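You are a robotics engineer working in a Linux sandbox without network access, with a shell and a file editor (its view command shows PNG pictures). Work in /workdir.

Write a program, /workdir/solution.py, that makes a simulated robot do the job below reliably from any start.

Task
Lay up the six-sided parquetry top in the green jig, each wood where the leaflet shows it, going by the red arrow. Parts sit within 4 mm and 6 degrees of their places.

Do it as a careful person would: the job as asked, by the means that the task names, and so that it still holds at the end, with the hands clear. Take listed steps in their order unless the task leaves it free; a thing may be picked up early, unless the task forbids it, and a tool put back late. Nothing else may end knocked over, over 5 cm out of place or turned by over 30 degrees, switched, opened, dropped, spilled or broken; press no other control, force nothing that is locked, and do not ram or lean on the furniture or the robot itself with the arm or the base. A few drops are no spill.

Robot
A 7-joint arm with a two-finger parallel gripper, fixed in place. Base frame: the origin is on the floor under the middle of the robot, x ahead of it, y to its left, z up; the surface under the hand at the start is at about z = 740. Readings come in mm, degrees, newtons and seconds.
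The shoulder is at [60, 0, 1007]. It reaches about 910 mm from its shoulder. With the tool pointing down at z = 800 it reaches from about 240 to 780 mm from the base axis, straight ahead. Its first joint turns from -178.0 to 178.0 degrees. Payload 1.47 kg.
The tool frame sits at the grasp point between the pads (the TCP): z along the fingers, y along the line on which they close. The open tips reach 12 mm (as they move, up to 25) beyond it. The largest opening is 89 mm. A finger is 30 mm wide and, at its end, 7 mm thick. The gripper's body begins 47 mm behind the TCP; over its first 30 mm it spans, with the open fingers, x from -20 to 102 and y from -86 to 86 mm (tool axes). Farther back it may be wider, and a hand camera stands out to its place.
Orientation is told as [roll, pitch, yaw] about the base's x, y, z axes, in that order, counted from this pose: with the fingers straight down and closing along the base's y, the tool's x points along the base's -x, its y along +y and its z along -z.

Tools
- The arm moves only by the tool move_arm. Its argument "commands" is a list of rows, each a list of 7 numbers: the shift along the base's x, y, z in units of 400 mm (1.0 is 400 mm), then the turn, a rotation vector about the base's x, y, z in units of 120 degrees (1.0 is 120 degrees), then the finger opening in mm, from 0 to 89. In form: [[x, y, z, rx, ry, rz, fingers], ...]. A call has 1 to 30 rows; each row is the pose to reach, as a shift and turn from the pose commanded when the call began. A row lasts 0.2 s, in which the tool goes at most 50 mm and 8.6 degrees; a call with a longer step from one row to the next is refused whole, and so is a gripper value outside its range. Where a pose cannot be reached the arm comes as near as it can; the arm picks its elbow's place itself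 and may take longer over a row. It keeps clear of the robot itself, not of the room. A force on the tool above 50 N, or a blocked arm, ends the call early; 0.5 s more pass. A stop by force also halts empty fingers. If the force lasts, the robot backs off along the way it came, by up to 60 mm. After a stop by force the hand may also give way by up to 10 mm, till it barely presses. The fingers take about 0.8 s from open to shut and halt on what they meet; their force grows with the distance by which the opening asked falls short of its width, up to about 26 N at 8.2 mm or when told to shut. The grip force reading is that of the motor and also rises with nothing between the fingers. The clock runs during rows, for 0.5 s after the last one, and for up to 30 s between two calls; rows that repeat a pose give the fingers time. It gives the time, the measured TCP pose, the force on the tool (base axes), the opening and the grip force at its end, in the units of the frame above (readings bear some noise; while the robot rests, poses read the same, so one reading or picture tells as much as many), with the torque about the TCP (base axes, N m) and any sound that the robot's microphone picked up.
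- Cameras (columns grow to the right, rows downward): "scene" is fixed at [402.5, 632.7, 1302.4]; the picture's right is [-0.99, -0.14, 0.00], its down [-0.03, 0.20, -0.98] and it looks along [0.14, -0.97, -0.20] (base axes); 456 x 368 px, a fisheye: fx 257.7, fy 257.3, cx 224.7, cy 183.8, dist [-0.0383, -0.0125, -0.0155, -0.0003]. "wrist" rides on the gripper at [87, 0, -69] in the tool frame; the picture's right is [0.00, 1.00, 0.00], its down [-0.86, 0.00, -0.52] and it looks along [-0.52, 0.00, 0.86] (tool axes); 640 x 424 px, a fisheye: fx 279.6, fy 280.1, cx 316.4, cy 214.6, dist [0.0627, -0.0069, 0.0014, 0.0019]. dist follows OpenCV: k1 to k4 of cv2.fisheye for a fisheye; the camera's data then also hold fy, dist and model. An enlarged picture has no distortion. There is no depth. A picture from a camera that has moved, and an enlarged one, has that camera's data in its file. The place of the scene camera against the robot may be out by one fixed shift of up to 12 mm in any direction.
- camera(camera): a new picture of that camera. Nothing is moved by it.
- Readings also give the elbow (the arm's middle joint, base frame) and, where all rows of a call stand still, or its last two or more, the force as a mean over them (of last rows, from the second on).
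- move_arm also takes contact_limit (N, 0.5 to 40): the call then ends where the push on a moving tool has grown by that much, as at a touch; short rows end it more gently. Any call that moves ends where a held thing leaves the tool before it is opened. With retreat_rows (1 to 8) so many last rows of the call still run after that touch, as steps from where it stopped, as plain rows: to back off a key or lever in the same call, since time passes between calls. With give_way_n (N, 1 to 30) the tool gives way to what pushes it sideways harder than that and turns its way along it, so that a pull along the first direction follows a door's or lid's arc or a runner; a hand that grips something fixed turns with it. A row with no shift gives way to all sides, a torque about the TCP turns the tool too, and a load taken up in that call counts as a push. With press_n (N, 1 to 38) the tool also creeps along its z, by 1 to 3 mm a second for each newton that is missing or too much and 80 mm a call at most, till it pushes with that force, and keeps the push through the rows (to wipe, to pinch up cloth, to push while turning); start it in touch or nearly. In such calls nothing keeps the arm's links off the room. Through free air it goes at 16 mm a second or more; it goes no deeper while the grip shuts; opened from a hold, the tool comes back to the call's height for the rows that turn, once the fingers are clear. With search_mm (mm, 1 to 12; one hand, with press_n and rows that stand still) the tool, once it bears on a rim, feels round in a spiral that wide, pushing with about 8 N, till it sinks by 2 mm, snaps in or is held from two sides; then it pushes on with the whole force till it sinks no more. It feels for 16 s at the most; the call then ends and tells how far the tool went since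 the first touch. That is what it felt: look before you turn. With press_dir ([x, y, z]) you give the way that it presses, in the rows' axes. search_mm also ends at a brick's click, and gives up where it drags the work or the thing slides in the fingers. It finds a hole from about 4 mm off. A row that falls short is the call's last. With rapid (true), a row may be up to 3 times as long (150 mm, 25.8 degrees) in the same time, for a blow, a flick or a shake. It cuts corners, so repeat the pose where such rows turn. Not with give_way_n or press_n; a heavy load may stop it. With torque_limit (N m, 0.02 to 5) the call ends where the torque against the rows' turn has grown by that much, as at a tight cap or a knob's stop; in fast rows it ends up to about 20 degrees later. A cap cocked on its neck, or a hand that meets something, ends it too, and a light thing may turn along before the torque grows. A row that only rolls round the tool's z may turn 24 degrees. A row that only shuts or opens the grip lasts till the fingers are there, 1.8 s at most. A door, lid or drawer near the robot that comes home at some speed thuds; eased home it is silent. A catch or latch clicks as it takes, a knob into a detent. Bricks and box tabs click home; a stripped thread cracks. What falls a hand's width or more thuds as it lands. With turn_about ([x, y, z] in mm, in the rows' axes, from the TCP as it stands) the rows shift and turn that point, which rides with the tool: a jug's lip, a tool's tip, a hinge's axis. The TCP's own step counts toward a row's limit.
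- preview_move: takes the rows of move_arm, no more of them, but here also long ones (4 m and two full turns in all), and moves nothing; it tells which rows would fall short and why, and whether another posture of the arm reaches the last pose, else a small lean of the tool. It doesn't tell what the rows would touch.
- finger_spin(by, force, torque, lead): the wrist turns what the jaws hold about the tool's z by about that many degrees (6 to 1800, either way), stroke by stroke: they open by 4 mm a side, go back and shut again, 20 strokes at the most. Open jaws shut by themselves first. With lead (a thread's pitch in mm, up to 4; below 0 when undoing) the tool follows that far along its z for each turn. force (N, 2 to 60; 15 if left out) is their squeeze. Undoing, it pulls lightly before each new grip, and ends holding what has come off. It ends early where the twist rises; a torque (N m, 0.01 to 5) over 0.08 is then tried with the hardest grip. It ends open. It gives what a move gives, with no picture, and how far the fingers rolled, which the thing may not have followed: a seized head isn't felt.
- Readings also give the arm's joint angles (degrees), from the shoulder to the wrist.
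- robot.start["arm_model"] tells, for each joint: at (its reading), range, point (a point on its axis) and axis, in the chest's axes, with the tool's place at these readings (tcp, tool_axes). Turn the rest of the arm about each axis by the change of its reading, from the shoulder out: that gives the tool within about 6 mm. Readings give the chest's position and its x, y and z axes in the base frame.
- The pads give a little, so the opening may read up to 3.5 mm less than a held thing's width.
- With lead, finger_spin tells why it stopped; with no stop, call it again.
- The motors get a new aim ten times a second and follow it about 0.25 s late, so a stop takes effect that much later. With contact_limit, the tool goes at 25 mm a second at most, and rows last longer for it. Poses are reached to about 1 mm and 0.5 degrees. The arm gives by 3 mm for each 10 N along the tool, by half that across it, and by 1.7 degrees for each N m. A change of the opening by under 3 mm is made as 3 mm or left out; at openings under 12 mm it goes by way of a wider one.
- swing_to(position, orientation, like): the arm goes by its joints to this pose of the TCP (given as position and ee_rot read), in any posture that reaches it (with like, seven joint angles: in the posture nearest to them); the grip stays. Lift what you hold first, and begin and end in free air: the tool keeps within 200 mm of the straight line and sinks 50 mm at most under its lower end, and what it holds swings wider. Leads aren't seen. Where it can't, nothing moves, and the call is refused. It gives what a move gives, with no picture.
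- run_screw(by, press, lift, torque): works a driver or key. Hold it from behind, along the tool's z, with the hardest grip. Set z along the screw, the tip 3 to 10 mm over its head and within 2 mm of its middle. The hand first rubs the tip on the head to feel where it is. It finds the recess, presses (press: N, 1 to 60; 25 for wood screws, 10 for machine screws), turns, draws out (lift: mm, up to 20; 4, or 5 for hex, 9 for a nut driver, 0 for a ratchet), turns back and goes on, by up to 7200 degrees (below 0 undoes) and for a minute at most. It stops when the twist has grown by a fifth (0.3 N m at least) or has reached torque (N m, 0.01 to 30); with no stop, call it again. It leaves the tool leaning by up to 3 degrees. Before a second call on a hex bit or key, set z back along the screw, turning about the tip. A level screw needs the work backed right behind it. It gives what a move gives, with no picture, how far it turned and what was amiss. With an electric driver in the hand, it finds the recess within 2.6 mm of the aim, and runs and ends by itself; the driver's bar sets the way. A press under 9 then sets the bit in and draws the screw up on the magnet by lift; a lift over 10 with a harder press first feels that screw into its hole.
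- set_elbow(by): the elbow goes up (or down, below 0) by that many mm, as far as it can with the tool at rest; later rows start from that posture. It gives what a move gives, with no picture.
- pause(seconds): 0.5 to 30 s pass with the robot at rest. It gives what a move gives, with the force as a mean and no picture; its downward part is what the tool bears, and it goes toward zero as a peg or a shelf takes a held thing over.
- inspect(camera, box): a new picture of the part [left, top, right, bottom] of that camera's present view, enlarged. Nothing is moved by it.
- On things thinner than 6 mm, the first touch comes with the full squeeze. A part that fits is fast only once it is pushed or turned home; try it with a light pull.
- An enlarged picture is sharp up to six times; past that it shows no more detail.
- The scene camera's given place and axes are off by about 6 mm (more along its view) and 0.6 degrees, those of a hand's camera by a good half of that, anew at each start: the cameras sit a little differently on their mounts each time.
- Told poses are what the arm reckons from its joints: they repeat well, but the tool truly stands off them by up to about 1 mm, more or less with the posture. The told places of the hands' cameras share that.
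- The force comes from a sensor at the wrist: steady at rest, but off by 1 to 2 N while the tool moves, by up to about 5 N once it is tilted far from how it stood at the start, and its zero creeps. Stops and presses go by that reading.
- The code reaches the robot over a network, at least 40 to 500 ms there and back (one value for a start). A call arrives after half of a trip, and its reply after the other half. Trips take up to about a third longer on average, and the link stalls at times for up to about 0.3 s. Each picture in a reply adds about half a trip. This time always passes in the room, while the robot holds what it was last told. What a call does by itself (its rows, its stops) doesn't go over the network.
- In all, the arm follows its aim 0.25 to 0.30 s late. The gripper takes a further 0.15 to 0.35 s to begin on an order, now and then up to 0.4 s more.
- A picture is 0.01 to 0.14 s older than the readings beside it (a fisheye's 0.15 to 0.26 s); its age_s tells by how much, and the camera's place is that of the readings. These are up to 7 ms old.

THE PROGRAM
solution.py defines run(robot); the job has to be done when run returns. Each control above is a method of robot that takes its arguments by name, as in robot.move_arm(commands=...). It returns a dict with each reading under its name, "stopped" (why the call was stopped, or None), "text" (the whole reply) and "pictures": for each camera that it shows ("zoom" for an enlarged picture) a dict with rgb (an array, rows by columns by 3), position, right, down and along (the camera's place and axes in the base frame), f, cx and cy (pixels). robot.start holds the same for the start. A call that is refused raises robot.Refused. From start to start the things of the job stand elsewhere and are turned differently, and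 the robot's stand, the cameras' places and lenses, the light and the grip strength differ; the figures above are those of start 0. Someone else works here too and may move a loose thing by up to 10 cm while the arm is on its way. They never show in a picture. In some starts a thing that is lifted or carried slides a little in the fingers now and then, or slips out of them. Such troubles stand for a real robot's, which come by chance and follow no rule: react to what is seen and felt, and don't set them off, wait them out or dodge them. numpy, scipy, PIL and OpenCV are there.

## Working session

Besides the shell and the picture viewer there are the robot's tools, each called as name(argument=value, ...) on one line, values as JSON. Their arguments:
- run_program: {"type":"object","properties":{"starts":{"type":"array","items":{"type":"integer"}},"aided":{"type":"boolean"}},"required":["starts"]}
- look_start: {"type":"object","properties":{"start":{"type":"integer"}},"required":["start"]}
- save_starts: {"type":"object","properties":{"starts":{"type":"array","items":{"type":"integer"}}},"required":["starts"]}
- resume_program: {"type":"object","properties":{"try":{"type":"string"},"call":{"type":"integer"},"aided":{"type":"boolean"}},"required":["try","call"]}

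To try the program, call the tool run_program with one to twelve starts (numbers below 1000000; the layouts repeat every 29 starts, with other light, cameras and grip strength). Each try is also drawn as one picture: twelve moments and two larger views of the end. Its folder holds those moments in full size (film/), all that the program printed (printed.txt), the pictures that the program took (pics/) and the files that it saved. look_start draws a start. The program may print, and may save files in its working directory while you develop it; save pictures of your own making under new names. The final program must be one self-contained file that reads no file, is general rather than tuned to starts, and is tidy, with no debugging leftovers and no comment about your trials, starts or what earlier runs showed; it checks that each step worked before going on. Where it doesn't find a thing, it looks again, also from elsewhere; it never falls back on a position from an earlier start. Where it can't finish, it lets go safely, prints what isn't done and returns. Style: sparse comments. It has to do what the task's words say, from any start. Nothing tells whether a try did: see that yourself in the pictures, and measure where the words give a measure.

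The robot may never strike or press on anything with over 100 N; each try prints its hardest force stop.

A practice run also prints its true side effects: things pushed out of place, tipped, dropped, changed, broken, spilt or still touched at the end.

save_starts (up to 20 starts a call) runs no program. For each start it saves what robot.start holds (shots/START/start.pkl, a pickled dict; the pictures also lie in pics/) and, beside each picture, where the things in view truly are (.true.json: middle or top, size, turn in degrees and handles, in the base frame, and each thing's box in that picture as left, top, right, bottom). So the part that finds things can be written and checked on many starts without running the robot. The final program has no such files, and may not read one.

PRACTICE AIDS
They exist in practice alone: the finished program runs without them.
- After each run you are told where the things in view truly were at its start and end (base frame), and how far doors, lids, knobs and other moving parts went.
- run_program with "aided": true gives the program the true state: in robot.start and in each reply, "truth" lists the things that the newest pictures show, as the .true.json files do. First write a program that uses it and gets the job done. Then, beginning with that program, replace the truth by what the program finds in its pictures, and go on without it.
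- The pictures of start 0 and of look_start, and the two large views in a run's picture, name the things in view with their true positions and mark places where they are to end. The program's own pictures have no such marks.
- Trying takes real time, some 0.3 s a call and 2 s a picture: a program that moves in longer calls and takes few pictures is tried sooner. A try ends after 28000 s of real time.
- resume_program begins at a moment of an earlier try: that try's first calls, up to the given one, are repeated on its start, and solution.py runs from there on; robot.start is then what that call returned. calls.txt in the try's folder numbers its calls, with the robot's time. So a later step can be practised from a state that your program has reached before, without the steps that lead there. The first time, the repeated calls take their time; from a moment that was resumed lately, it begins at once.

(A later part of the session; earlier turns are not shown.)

View /tmp/a.png

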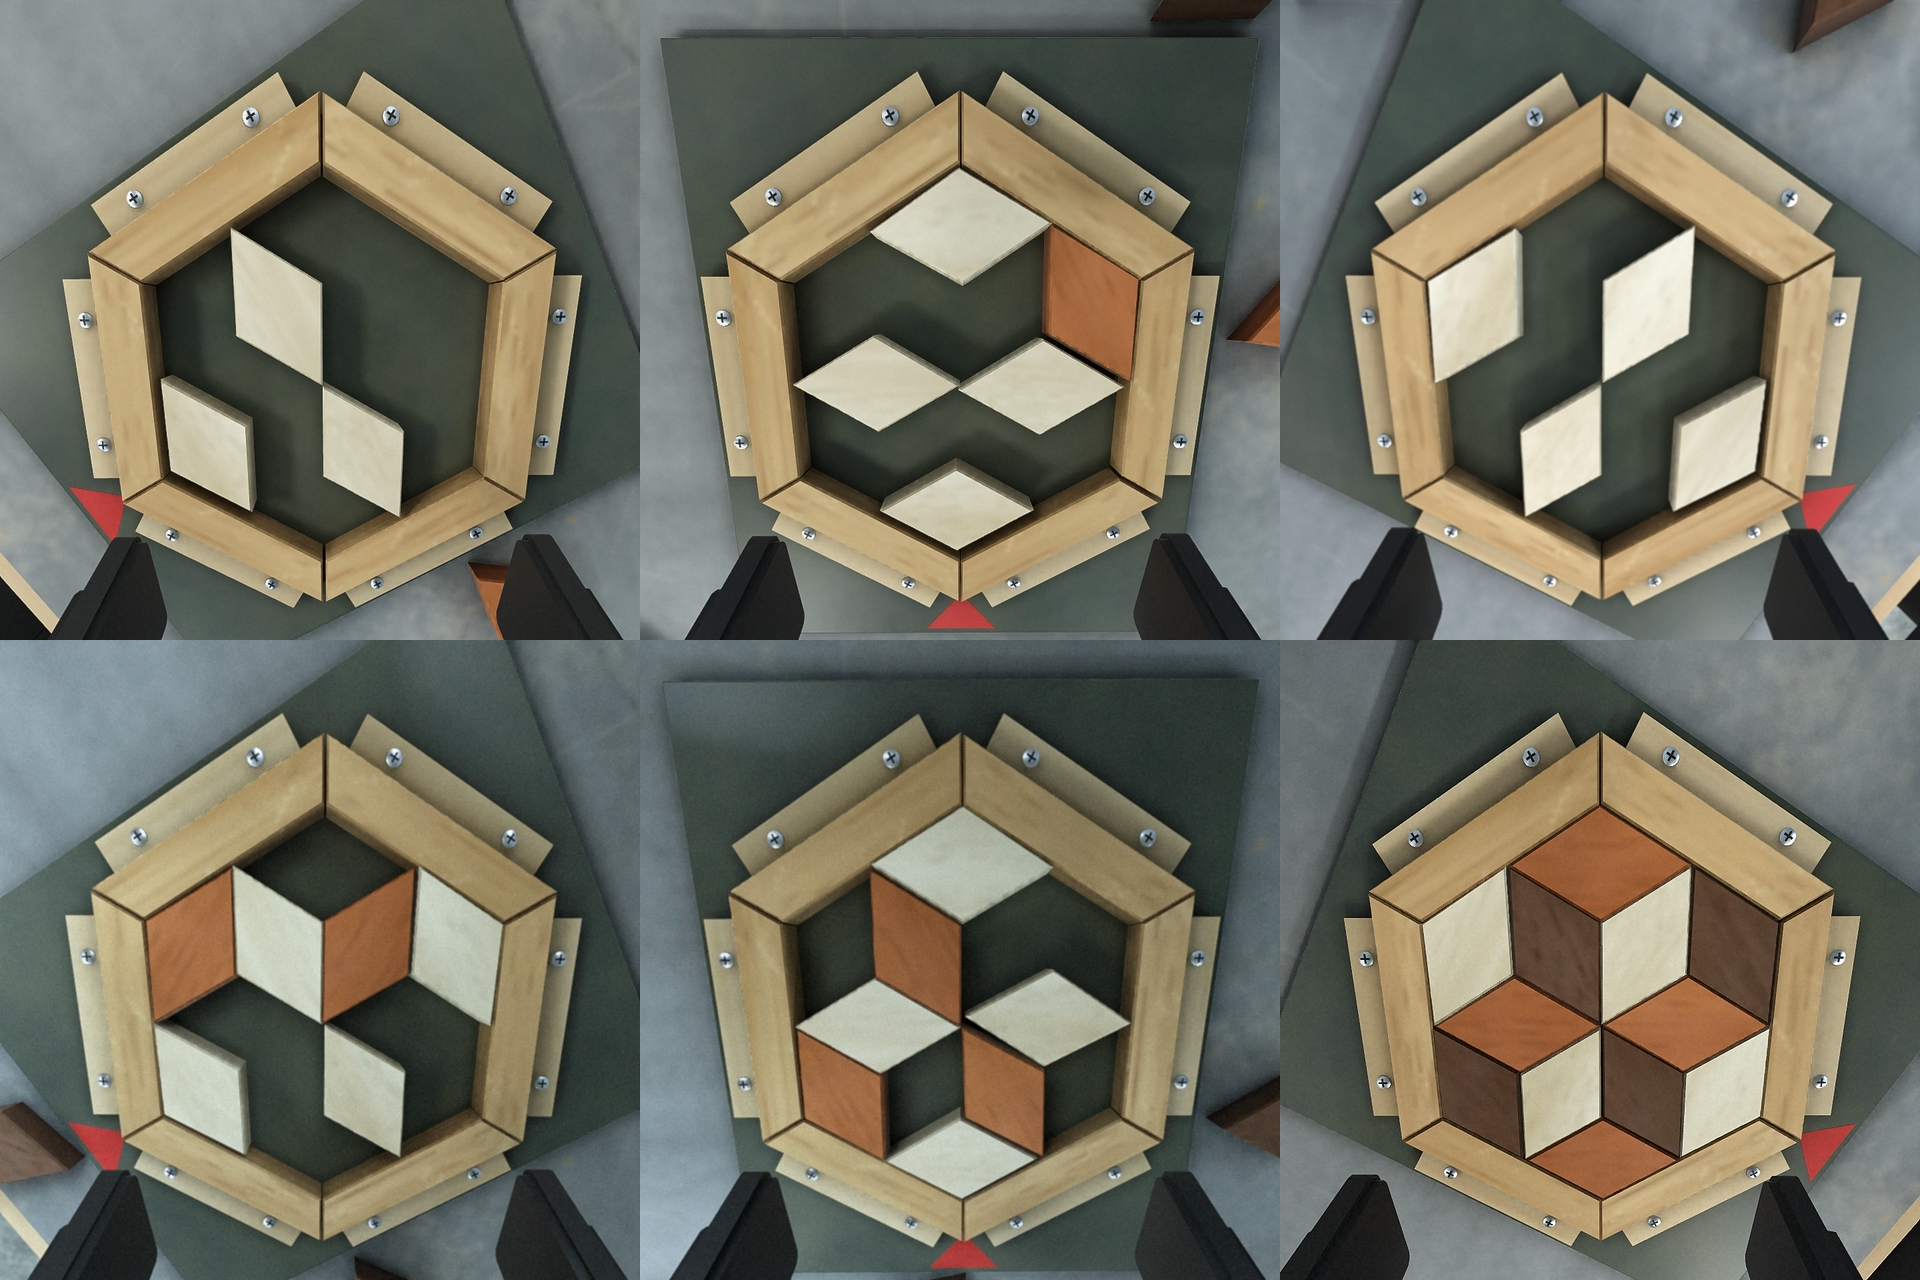

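```bash
cd /workdir && wc -l src/*.py dev/*.py && cat src/00_head.py src/10_view.py src/15_edges.py
```

```text
  116 src/00_head.py
   81 src/10_view.py
  103 src/15_edges.py
   80 src/20_jig.py
  177 src/30_parts.py
   72 src/40_leaflet.py
  142 src/50_arm.py
  223 src/60_bench.py
  172 src/70_plan.py
  204 src/80_job.py
   13 dev/far.py
   48 dev/load.py
   50 dev/meas.py
   32 dev/rec.py
   10 dev/t1.py
   16 dev/t10.py
   17 dev/t11.py
   17 dev/t12.py
   46 dev/t13.py
   27 dev/t14.py
   28 dev/t15.py
   46 dev/t2.py
   21 dev/t3.py
   23 dev/t4.py
   16 dev/t5.py
   22 dev/t6.py
   11 dev/t7.py
   10 dev/t8.py
   11 dev/t9.py
    6 dev/v1.py
   23 dev/x1.py
   49 dev/x2.py
   29 dev/xlib.py
 1941 total
"""Lays up the six-sided parquetry top in the green jig, following the leaflet.

Lengths are in mm, angles in degrees, and poses are 4 x 4 matrices in the base frame.
"""
import itertools
import math
from collections import Counter, namedtuple

import cv2
import numpy as np
from scipy.optimize import linear_sum_assignment, minimize
from scipy.spatial import ConvexHull
from scipy.spatial.transform import Rotation

TABLE_Z = 740.0
THICK = 20.0
BEVEL_IN, BEVEL_HIGH = 0.8, 1.5
PITCH = 45.0

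# The jig's frame: origin in the middle of the board's top, x the way the arrow points.
BOARD_THICK = 9.0
BOARD_X = (-150.0, 142.0)
BOARD_Y = 124.0
FENCE_IN, FENCE_OUT, FENCE_HALF, FENCE_HIGH, FENCE_BEVEL = 100.2, 118.3, 48.1, 8.0, 2.0
ARROW_X = -138.0

WOODS = ("maple", "cherry", "walnut")


class Trouble(Exception):
    """A step did not work out."""


# ---------------------------------------------------------------- geometry

def unit(angle):
    return np.array([math.cos(math.radians(angle)), math.sin(math.radians(angle)), 0.0])


def heading(vector):
    return math.degrees(math.atan2(vector[1], vector[0]))


def wrap(angle, period=360.0):
    return (angle + period / 2) % period - period / 2


def frame(place=(0, 0, 0), turn=(0, 0, 0)):
    pose = np.eye(4)
    pose[:3, :3] = cv2.Rodrigues(np.radians(np.asarray(turn, float)))[0]
    pose[:3, 3] = place
    return pose


def level(place, yaw):
    return frame(place, (0, 0, yaw))


def inverse(pose):
    return np.linalg.inv(pose)


def apply(pose, points):
    return np.asarray(points, float) @ pose[:3, :3].T + pose[:3, 3]


def raised(pose, by):
    return frame((0, 0, by)) @ pose


def yaw_of(pose):
    return heading(pose[:, 0])


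def turn_between(first, second):
    return Rotation.from_matrix(second[:3, :3] @ first[:3, :3].T).as_rotvec(degrees=True)


def distance(first, second):
    return float(np.linalg.norm(first[:2, 3] - second[:2, 3]))


def apart(first, second):
    """How much two poses differ, with a degree counted as 2 mm."""
    return math.hypot(np.linalg.norm(first[:3, 3] - second[:3, 3]), 2 * np.linalg.norm(turn_between(first, second)))


def between(first, second, share):
    pose = frame(turn=share * turn_between(first, second)) @ first
    pose[:3, 3] = first[:3, 3] + share * (second[:3, 3] - first[:3, 3])
    return pose


def slant(pose):
    """The angle between a pose's z axis and the vertical."""
    return math.degrees(math.acos(min(1.0, abs(pose[2, 2]))))


def grid(xs, ys, z=0.0):
    x, y = np.meshgrid(xs, ys)
    return np.dstack([x, y, np.full(x.shape, z)])


def spread(start, end, spacing, margin=0.0):
    start, end = np.asarray(start, float), np.asarray(end, float)
    length = np.linalg.norm(end - start)
    count = max(1, round((length - 2 * margin) / spacing))
    along = margin + (np.arange(count) + 0.5) * (length - 2 * margin) / count
    return start + along[:, None] * (end - start) / length


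def tip_reach(width):
    """How far the finger tips stand beyond the TCP at this opening."""
    return float(np.interp(width, [0, 22, 38, 50, 60, 75, 89], [24.2, 25.2, 24.4, 22.9, 21.0, 17.1, 12.3]))


# ---------------------------------------------------------------- pictures

def camera_pose(picture):
    pose = frame(picture["position"])
    axes = np.column_stack([picture["right"], picture["down"], picture["along"]])
    pose[:3, :3] = Rotation.from_matrix(axes).as_matrix()
    return pose


class View:
    """A wrist picture, with the camera's pose corrected by the error of its mount."""

    def __init__(self, picture, tool, width, on_tool, mount):
        self.rgb = np.asarray(picture["rgb"], np.float32)
        self.focal = np.array([picture["f"], picture.get("fy", picture["f"])])
        self.centre = np.array([picture["cx"], picture["cy"]])
        self.fisheye = picture["dist"] if picture.get("model") == "fisheye" else None
        # The told axes are finer than the tool's; the place is tied to the TCP, as the fingers are.
        self.told = camera_pose(picture)
        self.told[:3, 3] = tool[:3, 3] - self.told[:3, :3] @ inverse(on_tool)[:3, 3]
        self.pose = self.told @ mount
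        self.tool, self.width = tool, width

    @property
    def eye(self):
        return self.pose[:3, 3]

    def project(self, points):
        local = (points - self.eye) @ self.pose[:3, :3]
        flat = local[..., :2] / np.maximum(local[..., 2:], 1e-3)
        if self.fisheye is not None:
            radius = np.linalg.norm(flat, axis=-1, keepdims=True) + 1e-9
            angle = np.arctan(radius)
            flat = flat * angle * np.polyval([*self.fisheye[::-1], 1.0], angle ** 2) / radius
        return flat * self.focal + self.centre

    def frames(self, points):
        pixels = self.project(points)
        size = np.array(self.rgb.shape[1::-1])
        inside = ((pixels > 3) & (pixels < size - 4)).all(-1)
        if self.fisheye is not None:
            inside &= np.linalg.norm(pixels - self.centre, axis=-1) < 0.5 * size[0]
        return inside

    def shows(self, points):
        """Which points lie in the picture and are not behind the hand."""
        seen = self.frames(points)
        to_tool = inverse(self.tool)
        eye, local = apply(to_tool, self.eye), apply(to_tool, points)
        for x in (18.0, 0.0, -18.0):
            share = (eye[0] - x) / np.maximum(eye[0] - local[..., 0], 1e-3)
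            out = np.abs(eye[1] + share * (local[..., 1] - eye[1])) - self.width / 2
            back = tip_reach(self.width) - eye[2] - share * (local[..., 2] - eye[2])
            finger = (back > -2.5) & (out > -1.5) & (out < 11 + 0.25 * back)
            links = (back > 34) & (out > -1.5 - 1.2 * (back - 34)) & (out < 50 + 0.3 * back)
            seen &= ~((share < 1) & (finger | links | (back > 56)))
        return seen

    def colours(self, points):
        return sample(self.rgb, self.project(points))


def sample(image, pixels):
    flat = np.clip(pixels, -9, 9999).reshape(-1, 2).astype(np.float32)
    padded = np.resize(flat, (len(flat) // 512 + 1, 512, 2))
    values = cv2.remap(image, padded, None, cv2.INTER_LINEAR, borderMode=cv2.BORDER_REPLICATE)
    return values.reshape(-1, *image.shape[2:])[:len(flat)].reshape(pixels.shape[:-1] + image.shape[2:])


def warmth(rgb):
    return np.log((rgb[..., 0] + 12) / (rgb[..., 2] + 12))


def redness(rgb):
    return np.log((rgb[..., 0] + 12) / (rgb[..., 1] + 12))


def lightness(rgb):
    return np.log(rgb.mean(-1) + 12)


class Solid:
    """A convex body, as its faces and as points along its edges."""

    def __init__(self, corners):
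        self.corners = np.array(corners, float)
        self.faces = np.unique(ConvexHull(self.corners).equations.round(5) + 0.0, axis=0)
        on_face = abs(self.above(self.corners)) < 0.01
        points, ways, sides = [], [], []
        for pair in itertools.combinations(range(len(self.faces)), 2):
            ends = self.corners[on_face[:, pair].all(1)]
            if len(ends) == 2 and np.linalg.norm(ends[1] - ends[0]) > 12:
                along = spread(ends[0], ends[1], 2.5, margin=2.0)
                points += list(along)
                ways += [(ends[1] - ends[0]) / np.linalg.norm(ends[1] - ends[0])] * len(along)
                sides += [pair] * len(along)
        self.points, self.ways, self.sides = np.array(points), np.array(ways), np.array(sides)

    def above(self, points):
        return points @ self.faces[:, :3].T + self.faces[:, 3]

    def edges(self, eye, facing):
        """Edge points at which so many faces are turned to the eye: 1 on the outline, 2 on creases."""
        chosen = (self.above(eye) > 0)[self.sides].sum(1) == facing
        points, ways = self.points[chosen], self.ways[chosen]
        outward = np.einsum("ij,ij->i", np.cross(points - eye, ways), points - self.corners.mean(0))
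        return points, ways * np.sign(outward)[:, None]

    def hides(self, eye, points, grow=1.0):
        start, end = self.above(eye) - grow, self.above(points) - grow
        change = np.where(abs(end - start) < 1e-9, 1e-9, end - start)
        enter = np.where(change < 0, -start / change, 0.0).max(-1)
        leave = np.where(change > 0, -start / change, 1.0).min(-1)
        return enter < np.minimum(leave, 1.0)


class Match:
    """Where a picture shows the given edge points of a body, sought within reach (mm).

    A point's twin lies on a parallel edge that may be found in its stead.
    """

    def __init__(self, view, pose, points, ways, reach, warm_inside=False, twins=None):
        self.view, self.points, self.twins = view, points, twins
        world = apply(pose, points)
        pixels = view.project(world)
        along = view.project(apply(pose, points + 0.1 * ways)) - pixels
        along /= np.linalg.norm(along, axis=1, keepdims=True) + 1e-12
        self.normals = along[:, ::-1] * (-1, 1)
        self.scale = view.focal[0] / np.linalg.norm(world - view.eye, axis=1)
        limit = np.maximum(reach * self.scale, 2.0)
        steps = np.arange(-math.ceil(limit.max(initial=0)) - 2, math.ceil(limit.max(initial=0)) + 2.1, 0.5)
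        spots = pixels[:, None] + steps[:, None] * self.normals[:, None]
        profile = sum(sample(view.rgb, spots + side * along[:, None]) for side in (-1.5, 0, 1.5)) / 3
        inner, outer, steps = profile[:, :-4], profile[:, 4:], steps[2:-2]
        contrast = np.linalg.norm(inner - outer, axis=2)
        relative = contrast / (30 + profile.mean((1, 2)))[:, None]
        warm = np.reshape(warm_inside, (-1, 1)) * (warmth(inner) - warmth(outer))
        merit = (relative + 3 * warm) * np.exp(-0.7 * (steps / limit[:, None]) ** 2)
        peak = (contrast >= np.roll(contrast, 1, 1)) & (contrast > np.roll(contrast, -1, 1))
        merit = np.where(peak & (abs(steps) <= limit[:, None]), merit, 0.0)
        each, best = np.arange(len(points)), merit.argmax(1).clip(1, len(steps) - 2)
        before, at, after = (contrast[each, best + k] for k in (-1, 0, 1))
        offset = steps[best] + (0.25 * (after - before) / np.maximum(2 * at - before - after, 1e-6)).clip(-0.5, 0.5)
        self.found = pixels + offset[:, None] * self.normals
        self.weight = np.clip((merit[each, best] - 0.03) / 0.12, 0, 1)

    def errors(self, pose):
        """The distances (mm) between the edges found and those of the body at this pose."""
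        def offsets(points):
            return ((self.found - self.view.project(apply(pose, points))) * self.normals).sum(1) / self.scale

        own = offsets(self.points)
        other = own if self.twins is None else offsets(self.twins)
        return np.where(abs(other) < abs(own), other, own)

    def agreement(self, pose, within):
        return float(np.sum((self.weight > 0.15) & (abs(self.errors(pose)) < within)) / max(len(self.points), 1))


def improve(errors_at, weights, x, slack, reach):
    """One robust least-squares step on x, which is drawn toward zero the more, the smaller its slack."""
    errors, stiffness = errors_at(x), 1 / np.asarray(slack, float) ** 2
    slope = np.column_stack([errors_at(x + 0.01 * way) - errors for way in np.eye(len(x))]) / 0.01
    step = np.zeros(len(x))
    for width in (2 * reach, reach, reach / 2, reach / 3):
        weight = weights / (1 + ((errors + slope @ step) / width) ** 2) ** 2
        step = np.linalg.solve(slope.T @ (weight[:, None] * slope) + np.diag(stiffness),
                               -slope.T @ (weight * errors) - stiffness * x)
    return x + step


def adjust(matcher, anchor, slack, reaches, start=(0, 0, 0, 0, 0, 0)):
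    """The pose near anchor that fits the edges which matcher(pose, reach) finds."""
    def pose(x):
        return anchor @ frame(x[:3], x[3:])

    x = np.array(start, float)
    for reach in reaches:
        match = matcher(pose(x), reach)
        x = improve(lambda trial: match.errors(pose(trial)), match.weight, x, slack, reach)
    return pose(x), match
```

```bash
cd /workdir && cat src/20_jig.py src/30_parts.py
```

```text
# ---------------------------------------------------------------- the jig

FENCE_ANGLES = range(30, 360, 60)


def on_fence(points, grow):
    return np.any([(abs(points @ unit(angle) - (FENCE_IN + FENCE_OUT) / 2) < (FENCE_OUT - FENCE_IN) / 2 + grow)
                   & (abs(points @ unit(angle + 90)) < FENCE_HALF + grow) for angle in FENCE_ANGLES], axis=0)


def spot_jig(view, table_z):
    """The rough pose of the empty jig, by its ring of fences and its red arrow, or None."""
    span = np.arange(-640, 640, 4.0)
    points = grid(view.eye[0] + span, view.eye[1] + span, table_z + BOARD_THICK + FENCE_HIGH)
    rgb, seen = view.colours(points), view.shows(points)
    pale = lightness(rgb) + 2 * warmth(rgb) - 2 * abs(redness(rgb))
    ridges = cv2.morphologyEx(pale, cv2.MORPH_TOPHAT, cv2.getStructuringElement(cv2.MORPH_ELLIPSE, (11, 11)))
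    ridges = np.clip(ridges / 0.5, 0, 1) * seen
    best = (0.0, None, None)
    for yaw in range(0, 60, 3):
        window = apply(level((0, 0, 0), -yaw), grid(*[np.arange(-144, 145, 4.0)] * 2))
        fences, around = on_fence(window, 0), on_fence(window, 14) & ~on_fence(window, 4)
        match = cv2.filter2D(ridges, -1, fences / fences.sum() - around / around.sum())
        _, score, _, (column, row) = cv2.minMaxLoc(match)
        if score > best[0]:
            best = (score, points[row, column] - (0, 0, FENCE_HIGH), yaw)
    score, place, yaw = best
    if score < 0.4:
        return None
    patch = grid(ARROW_X + np.arange(-12, 13, 2), np.arange(-12, 13, 2))
    poses = [level(place, yaw + 60 * k) for k in range(6)]
    red = []
    for pose in poses:
        rgb = view.colours(apply(pose, patch))
        red.append(np.mean((redness(rgb) > 0.5) & (warmth(rgb) < 1.3 * redness(rgb))))
    return poses[int(np.argmax(red))] if max(red) > 0.1 else None


FENCES = [Solid(apply(level((0, 0, 0), angle),
                      [(x, y, z) for y in (-FENCE_HALF, FENCE_HALF)
                       for x, z in ((FENCE_IN, 0), (FENCE_IN, FENCE_HIGH - FENCE_BEVEL),
                                    (FENCE_IN + FENCE_BEVEL, FENCE_HIGH), (FENCE_OUT, FENCE_HIGH), (FENCE_OUT, 0))]))
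          for angle in FENCE_ANGLES]
BOARD = Solid(list(itertools.product(BOARD_X, (-BOARD_Y, BOARD_Y), (-30, -1))))


def in_sight(view, points, parts=()):
    seen = view.shows(points)
    for part in parts:
        seen &= ~part.hides(view.eye, points)
    return seen


def match_fences(view, jig, reach, parts=()):
    eye = apply(inverse(jig), view.eye)
    points, ways = (np.vstack(column) for column in zip(*(fence.edges(eye, 1) for fence in FENCES)))
    seen = in_sight(view, apply(jig, points), parts)
    return Match(view, jig, points[seen], ways[seen], reach, warm_inside=True)


def calibrate(views, jig):
    """The camera mount's error and the jig's pose that best explain the views, and how well they do."""
    def arrange(x):
        for view in views:
            view.pose = view.told @ frame(x[:3], x[3:6])
        return jig @ level(x[6:9], x[9])

    def errors(x):
        pose = arrange(x)
        return np.concatenate([match.errors(pose) for match in matches])

    x, slack = np.zeros(10), [1, 1, 1, 0.1, 0.1, 0.1, 50, 50, 0.002, 50]
    for count in range(1, len(views) + 1):
        for reach in (14, 14, 8, 4) + (3, 2) * (count == len(views)):
            matches = [match_fences(view, arrange(x), reach) for view in views[:count]]
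            x = improve(errors, np.concatenate([match.weight for match in matches]), x, slack, 1.5 * reach)
    pose = arrange(x)
    return frame(x[:3], x[3:6]), pose, min(match.agreement(pose, 1.5) for match in matches)


# ---------------------------------------------------------------- the parts

FLAT = (50, 50, 0.01, 0.01, 0.01, 50)


class Shape:
    """A bevelled prism about its middle; a grip is the normal and the distance of two parallel faces."""

    def __init__(self, outline, across, sides, turns):
        self.outline, self.across, self.turns = np.array(outline, float), across, turns
        self.grips = [(unit(angle), across) for angle in sides] + [(np.array([0.0, 0.0, 1.0]), THICK)]
        high = THICK / 2
        self.solid = Solid(np.vstack([self.ring(0, BEVEL_HIGH - high), self.ring(0, high - BEVEL_HIGH),
                                      self.ring(-BEVEL_IN, -high), self.ring(-BEVEL_IN, high)]))
        self.sharp = Solid(np.vstack([self.ring(-BEVEL_IN / 2, side * (high - BEVEL_HIGH / 2)) for side in (-1, 1)]))
        face = grid(np.arange(-60, 60, 3), np.arange(-30, 30, 3), high).reshape(-1, 3)
        self.face = face[self.outside(face) < -3]

    @property
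    def normals(self):
        ways = np.roll(self.outline, -1, 0) - self.outline
        return ways[:, ::-1] * (1, -1) / np.linalg.norm(ways, axis=1, keepdims=True)

    def ring(self, grow, z):
        after, before = self.normals, np.roll(self.normals, 1, 0)
        corners = self.outline + grow * (after + before) / (1 + (after * before).sum(1, keepdims=True))
        return np.column_stack([corners, np.full(len(corners), z)])

    def side_of(self, points):
        return ((points[..., None, :2] - self.outline) * self.normals).sum(-1).argmax(-1)

    def outside(self, points):
        """How far the points lie outside the outline, seen from above."""
        offsets = points[..., None, :2] - self.outline
        ways = np.roll(self.outline, -1, 0) - self.outline
        share = np.clip((offsets * ways).sum(-1) / (ways ** 2).sum(-1), 0, 1)
        depth = (offsets * self.normals).sum(-1).max(-1)
        return np.where(depth > 0, np.linalg.norm(offsets - share[..., None] * ways, axis=-1).min(-1), depth)


LOZENGE = Shape([(38.4, 0), (0, 22.17), (-38.4, 0), (0, -22.17)], 38.4, (60, 120), (0, 180))
STRIP = Shape([(57.35, -10.75), (44.94, 10.75), (-44.94, 10.75), (-57.35, -10.75)], 21.5, (90,), (0,))


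class Part:
    def __init__(self, kind, pose, merit=0.0):
        self.kind, self.pose, self.merit = kind, pose, merit
        self.shape = STRIP if kind == "strip" else LOZENGE

    def hides(self, eye, points):
        own = inverse(self.pose)
        return self.shape.solid.hides(apply(own, eye), apply(own, points))

    def outside(self, points):
        return self.shape.outside(apply(inverse(self.pose), points))

    def overlaps(self, other):
        return np.mean(other.outside(apply(self.pose, self.shape.face)) < 0) > 0.1

    def corners(self):
        return apply(self.pose, self.shape.solid.corners)

    def at(self, pose):
        return Part(self.kind, pose, self.merit)

    def surround(self, margin):
        return apply(self.pose, np.vstack([self.shape.ring(0, 0) + margin * unit(a) for a in range(0, 360, 45)]))


def part_matcher(view, shape, others=()):
    def matcher(pose, reach):
        eye = apply(inverse(pose), view.eye)
        outline, creases = shape.solid.edges(eye, 1), shape.sharp.edges(eye, 2)
        points, ways = (np.vstack(pair) for pair in zip(outline, creases))
        on_outline = np.arange(len(points)) < len(outline[0])
        # A side's lower edge is often lost in its shadow, and its upper edge may be lit like the face.
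        paired = (abs(ways[:, 2]) < 0.5) & (~on_outline | (points[:, 2] * eye[2] < 0))
        twins = np.where(paired[:, None], points * (1, 1, -1), points)
        seen = in_sight(view, apply(pose, points), others)
        match = Match(view, pose, points[seen], ways[seen], reach, on_outline[seen], twins[seen])
        match.share_seen = seen.mean()
        return match
    return matcher


def bevel_matcher(view, shape):
    """For close-ups, in which both edges of a bevel show."""
    def matcher(pose, reach):
        eye = apply(inverse(pose), view.eye)
        outline, creases = shape.solid.edges(eye, 1), shape.solid.edges(eye, 2)
        points, ways = (np.vstack(pair) for pair in zip(outline, creases))
        across = np.column_stack([BEVEL_IN * shape.normals[shape.side_of(points)], np.full(len(points), -BEVEL_HIGH)])
        paired = (np.arange(len(points)) >= len(outline[0])) & (abs(ways[:, 2]) < 0.5) & (points[:, 2] > 0)
        twins = points + across * (paired * np.where(points[:, 2] > THICK / 2 - 0.1, 1, -1))[:, None]
        seen = view.frames(apply(pose, points))
        return Match(view, pose, points[seen], ways[seen], reach, twins=twins[seen])
    return matcher


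def fit_merit(view, shape, pose, others=(), least_seen=0.75):
    """From 0 to 1: how well the picture bears out every side of a part at this pose."""
    match = part_matcher(view, shape, others)(pose, 2.5)
    if match.share_seen < least_seen:
        return 0.0
    good = (match.weight > 0.5) & (abs(match.errors(pose)) < 0.7 + 0.7 / match.scale)
    side = shape.side_of(match.points)
    upper, lower = match.points[:, 2] > 0.4 * THICK, match.points[:, 2] < -0.4 * THICK
    shares = [[good[(side == k) & rim].mean() for rim in (upper, lower) if ((side == k) & rim).sum() > 3]
              for k in range(len(shape.outline))]
    shares = [max(pair) for pair in shares if pair]
    return float(np.mean(shares) + min(shares)) / 2 - 0.1 * (4 - len(shares)) if shares else 0.0


def tone(view, shape, pose):
    """Warmth, redness and lightness of a part's face against what lies round it."""
    face, around = apply(pose, shape.face), apply(pose, [72 * unit(a) for a in range(0, 360, 6)])
    face, around = (np.median(view.colours(points[view.shows(points)]), axis=0) for points in (face, around))
    return np.array([measure(face) - measure(around) for measure in (warmth, redness, lightness)])


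def likely_places(view, points, allowed):
    """Spots of a level grid (3 mm cells) where a patch of wood has about the size of a part."""
    rgb, seen = view.colours(points), view.shows(points)
    wood = warmth(rgb) + 0.25 * np.maximum(lightness(rgb), np.median(lightness(rgb)[seen]))
    wood[~seen] = np.median(wood[seen])
    ground = cv2.medianBlur(np.clip(100 * wood, 0, 255).astype(np.uint8), 51) / 100
    wood = np.clip((wood - ground - 0.05) / 0.2, 0, 1).astype(np.float32)
    window = grid(*[np.arange(-27, 28) * 3.0] * 2)
    found = []
    for shape in (LOZENGE, STRIP):
        scores = []
        for yaw in range(0, 180, 10):
            outside = shape.outside(apply(level((0, 0, 0), -yaw), window))
            inner, outer = outside < 0, (outside > 7) & (outside < 17)
            scores.append(cv2.filter2D(wood, -1, inner / inner.sum() - outer / outer.sum()))
        best = cv2.GaussianBlur(np.max(scores, axis=0), (0, 0), 1.0)
        peaks = (best > 0.3) & (best >= cv2.dilate(best, np.ones((9, 9)))) & allowed & seen
        found += [(best[row, column], shape, points[row, column], 10 * np.argmax(scores, axis=0)[row, column])
                  for row, column in np.argwhere(peaks)]
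    return sorted(found, key=lambda entry: -entry[0])


def find_parts(view, middle, radius, floor_z, allowed):
    """The parts that lie flat at floor_z within radius of middle."""
    span = np.arange(-radius - 80, radius + 80, 3.0)
    points = grid(middle[0] + span, middle[1] + span, floor_z + THICK / 2)
    near = np.linalg.norm(points[..., :2] - middle[:2], axis=-1) < radius
    parts = []
    for _, shape, place, yaw in likely_places(view, points, near & allowed(points)):
        if any(part.merit > 0.9 and part.outside(place) < 0 for part in parts):
            continue
        for turn in ((0, 180) if shape is STRIP else (0, 30, -30, 60, -60, 90)):
            pose, _ = adjust(part_matcher(view, shape), level(place, yaw + turn), FLAT, (10, 7, 4, 2))
            merit = fit_merit(view, shape, pose)
            if merit > 0.5:
                parts.append(Part("strip" if shape is STRIP else wood_of(view, pose), pose, merit))
            if merit > 0.95 and shape is LOZENGE:
                break
    return distinct(parts)


def wood_of(view, pose):
    warm, red, light = tone(view, LOZENGE, pose)
    keep("tone", P=pose, t=(warm, red, light))
    if red < 0.19 and light > -0.1:
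        return "maple"
    return "cherry" if warm + light > 0.42 else "walnut"


def distinct(parts):
    kept = []
    for part in sorted(parts, key=lambda part: -part.merit):
        if not any(part.overlaps(other) for other in kept):
            kept.append(part)
    return kept
```

```bash
cd /workdir && cat src/40_leaflet.py src/50_arm.py
```

```text
# ---------------------------------------------------------------- the leaflet

# The leaflet's frame: origin in the middle of its foot, x into the card. PLAN maps the jig onto its plan view.
LEAFLET = Solid([(x, y, z) for y in (-211, 211) for x, z in ((-2, 0), (164, 288), (200, 288), (200, 0))])
PLAN = frame(turn=(0, -60, 0)) @ frame((70, -126, 0)) @ np.diag([0.355, 0.355, 0.355, 1])


def plan_shades(points):
    """Roughly how light the plan view is printed at these points of the jig."""
    x, y = points[..., 0], points[..., 1]
    out = np.max([points @ unit(angle) for angle in FENCE_ANGLES], axis=0)
    board = (x > BOARD_X[0]) & (x < BOARD_X[1]) & (abs(y) < BOARD_Y)
    return np.select([out < FENCE_IN - STRIP.across, out < FENCE_IN, on_fence(points, 0), board],
                     [0.4, 0.55, 0.6, 0.15], 1.0).astype(np.float32)


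def fit_leaflet(view, guess):
    points = grid(np.arange(-170, 150, 4.0), np.arange(-170, 170, 4.0)).reshape(-1, 3)
    shades = plan_shades(points)

    def pose(x):
        about = frame(PLAN[:3, 3])
        return guess @ about @ level((x[0], x[1], 0), x[2]) @ inverse(about)

    def unlikeness(x):
        return -np.corrcoef(shades, view.colours(apply(pose(x) @ PLAN, points)).mean(-1))[0, 1]

    result = minimize(unlikeness, np.zeros(3), method="Nelder-Mead",
                      options={"initial_simplex": 4 * np.eye(4, 3), "xatol": 0.05})
    return pose(result.x), -result.fun


def spot_leaflet(view, table):
    """The pose of the leaflet, which stands behind the jig, and how alike it looks."""
    card = grid(np.arange(-170, 150, 9.0), np.arange(-720, 720, 9.0))
    pattern = plan_shades(card[abs(card[:, 0, 1]) < 170])
    best = (-1.0, None)
    for away, turn in itertools.product(range(150, 420, 6), range(-24, 25, 8)):
        pose = table @ level((away, PLAN[1, 3], 0), turn) @ frame((0, -PLAN[1, 3], 0))
        shown = view.colours(apply(pose @ PLAN, card)).mean(-1)
        match = cv2.matchTemplate(shown, pattern, cv2.TM_CCOEFF_NORMED).ravel()
        if match.max() > best[0]:
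            best = (match.max(), pose @ frame((0, PLAN[1, 1] * card[match.argmax() + len(pattern) // 2, 0, 1], 0)))
    return fit_leaflet(view, best[1])


def read_plan(view, leaflet):
    """The twelve lozenges that the plan view shows, as parts in the jig's frame, or None."""
    def colours(points):
        return view.colours(apply(leaflet @ PLAN, points))

    radius = PITCH / math.sqrt(3)
    knots = [PITCH * (i * unit(0) + j * unit(60)) for i in range(-3, 3) for j in range(-3, 3)]
    triangles = [[middle for middle in (knot + k * radius * unit(30) for knot in knots)
                  if max(middle @ unit(angle) for angle in FENCE_ANGLES) < 1.7 * PITCH] for k in (1, 2)]
    # Two triangles make one lozenge where no joint is drawn between them.
    joints = np.array([[np.ptp(colours(spread(a, b, 1.0)), axis=0).sum() if np.linalg.norm(a - b) < 1.1 * radius
                        else 1e6 for b in triangles[1]] for a in triangles[0]])
    pairs = [(triangles[0][i], triangles[1][j]) for i, j in zip(*linear_sum_assignment(joints))]
    light = [lightness(np.median(colours(spread(a, b, 1.0)), axis=0)) for a, b in pairs]
    order = np.argsort(light)[::-1]
    if min(light[order[k - 1]] - light[order[k]] for k in (4, 8)) < 0.04:
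        return None
    return [Part(WOODS[rank // 4], level((a + b) / 2 + (0, 0, THICK / 2), heading(b - a)))
            for rank, (a, b) in enumerate(pairs[k] for k in order)]


def border_plan():
    middle = FENCE_IN - 0.4 - STRIP.across / 2
    return [Part("strip", level(middle * unit(angle) + (0, 0, THICK / 2), angle + 90)) for angle in FENCE_ANGLES]


# ---------------------------------------------------------------- the arm

FLIP = np.diag([-1.0, 1.0, -1.0, 1.0])
WRIST_BACK, WRIST_ASIDE = 246.8, 76.0
STRETCH = (180.0, 644.0)


def hand(place, yaw, tilt=0.0):
    """A tool pose whose camera looks along yaw; a tilt turns the camera's view downward."""
    return level(place, yaw) @ frame(turn=(0, tilt, 0)) @ FLIP


def yaw_and_lean(pose):
    upright = (pose @ FLIP)[:3, :3]
    _, _, z, w = Rotation.from_matrix(upright).as_quat()
    yaw = wrap(2 * math.degrees(math.atan2(z, w)))
    return yaw, Rotation.from_matrix(level((0, 0, 0), -yaw)[:3, :3] @ upright).as_rotvec(degrees=True)


class Arm:
    """Moves the tool to absolute poses and keeps the latest readings."""

    def __init__(self, robot):
        self.robot = robot
        self.mount = np.eye(4)
        start = robot.start
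        self.shoulder = (np.array(start["chest position"])
                         + np.array(start["arm_model"]["point"][1]) @ np.array(start["chest axes"]))
        self.note(start)
        self.aim, self.opening = self.pose, min(self.width, 89.0)
        self.told_camera = inverse(self.pose) @ camera_pose(start["pictures"]["wrist"])
        self.first_view = self.view(start["pictures"]["wrist"])

    def view(self, picture):
        return View(picture, self.pose, self.width, self.told_camera, self.mount)

    def note(self, reply):
        self.reply = reply
        self.pose = frame(reply["position"])
        self.pose[:3, :3] = Rotation.from_euler("xyz", reply["ee_rot"], degrees=True).as_matrix()
        self.pose = self.pose @ FLIP
        self.width = reply["gripper_width"]
        self.force, self.torque = np.array(reply["wrist_force"]), np.array(reply["torque"])

    def bearing(self, pose):
        return heading(pose[:3, 3] - self.shoulder)

    def radius(self, pose):
        return float(np.linalg.norm(pose[:2, 3] - self.shoulder[:2]))

    def wrist(self, pose):
        """About where the last joint stands at this pose."""
        return wrap(180 + self.bearing(pose) - yaw_and_lean(pose)[0])

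    def reaches(self, pose):
        x, y, z = apply(inverse(pose), self.shoulder)
        stretch = math.hypot(math.hypot(x, y) - WRIST_ASIDE, z + WRIST_BACK)
        return STRETCH[0] < stretch < STRETCH[1] and abs(self.wrist(pose)) < 160

    def line(self, start, goal, step):
        """Poses from start to goal, turning the way round that the last joint allows."""
        (yaw, lean), (_, goal_lean) = yaw_and_lean(start), yaw_and_lean(goal)
        turn = wrap(self.bearing(goal) - self.bearing(start)) + self.wrist(start) - self.wrist(goal)
        shift = goal[:3, 3] - start[:3, 3]
        swing = math.hypot(turn, np.linalg.norm(goal_lean - lean))
        count = max(1, math.ceil(max(np.linalg.norm(shift) / step, swing / 7.2)))
        return [level(start[:3, 3] + s * shift, yaw + s * turn) @ frame(turn=lean + s * (goal_lean - lean)) @ FLIP
                for s in np.arange(1, count + 1) / count]

    def rows(self, poses):
        return [[float(v) for v in (*(pose[:3, 3] - self.aim[:3, 3]) / 400,
                                    *turn_between(self.aim, pose) / 120, self.opening)] for pose in poses]

    def follow(self, poses, **options):
        """Runs through the poses; True if nothing stopped the arm."""
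        for first in range(0, len(poses), 30):
            part = poses[first:first + 30]
            self.note(self.robot.move_arm(commands=self.rows(part), **options))
            if self.reply["stopped"]:
                self.aim = self.reached_on([self.aim] + part)
                return False
            if self.off(part[-1]) > 5 and self.free:
                self.aim = self.pose
                return False
            # Rows count from the commanded pose, which is never told: the readings in free air track it.
            self.aim = between(part[-1], self.pose, 0.5 * self.free)
        return True

    @property
    def free(self):
        return np.linalg.norm(self.force) < 2.5

    def reached_on(self, poses):
        nearest = min((between(start, end, share) for start, end in zip(poses, poses[1:])
                       for share in np.linspace(0, 1, 21)), key=self.off)
        return nearest if self.off(nearest) < 3 else self.pose

    def off(self, pose):
        return apart(self.pose, pose)

    def move(self, *goals, step=40.0, opening=None, rest=0, **options):
        if opening is not None:
            self.opening = opening
        poses = [self.aim]
        for goal in goals:
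            poses += self.line(poses[-1], goal, step)
        return self.follow(poses[1:] + poses[-1:] * rest, **options)

    def rise(self, by):
        goal = raised(self.aim, by)
        return self.move(goal, step=25) or self.move(goal, step=25)

    def grip(self, opening):
        self.opening = opening
        self.follow([self.aim] * 2)

    def swing(self, goal):
        """Goes there by the joints, into the posture with the elbow up."""
        turn = Rotation.from_matrix((goal @ FLIP)[:3, :3]).as_euler("xyz", degrees=True)
        self.note(self.robot.swing_to(position=goal[:3, 3].tolist(), orientation=turn.tolist(),
                                      like=[self.bearing(goal), -15, 0, 115, 0, 80, self.wrist(goal)]))
        self.aim = goal if self.off(goal) < 3 else self.pose

    def eye_at(self, eye, yaw, tilt):
        pose = hand((0, 0, 0), yaw, tilt)
        pose[:3, 3] = eye - (pose @ self.told_camera @ self.mount)[:3, 3]
        return pose

    def look(self, points=None):
        """A wrist picture: the whole view, or an enlargement that holds these points."""
        if points is None:
            picture = self.robot.camera(camera="wrist")["pictures"]["wrist"]
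        else:
            sight = self.first_view
            pixels = sight.project(apply(sight.pose @ inverse(self.pose @ self.told_camera @ self.mount), points))
            size = np.array(sight.rgb.shape[1::-1])
            low = np.clip(pixels.min(0), sight.centre - 205, size - 60).clip(0)
            high = np.clip(pixels.max(0), low + 50, np.minimum(size, sight.centre + 205))
            picture = self.robot.inspect(camera="wrist", box=[int(v) for v in (*low, *high)])["pictures"]["zoom"]
        return self.view(picture)
```

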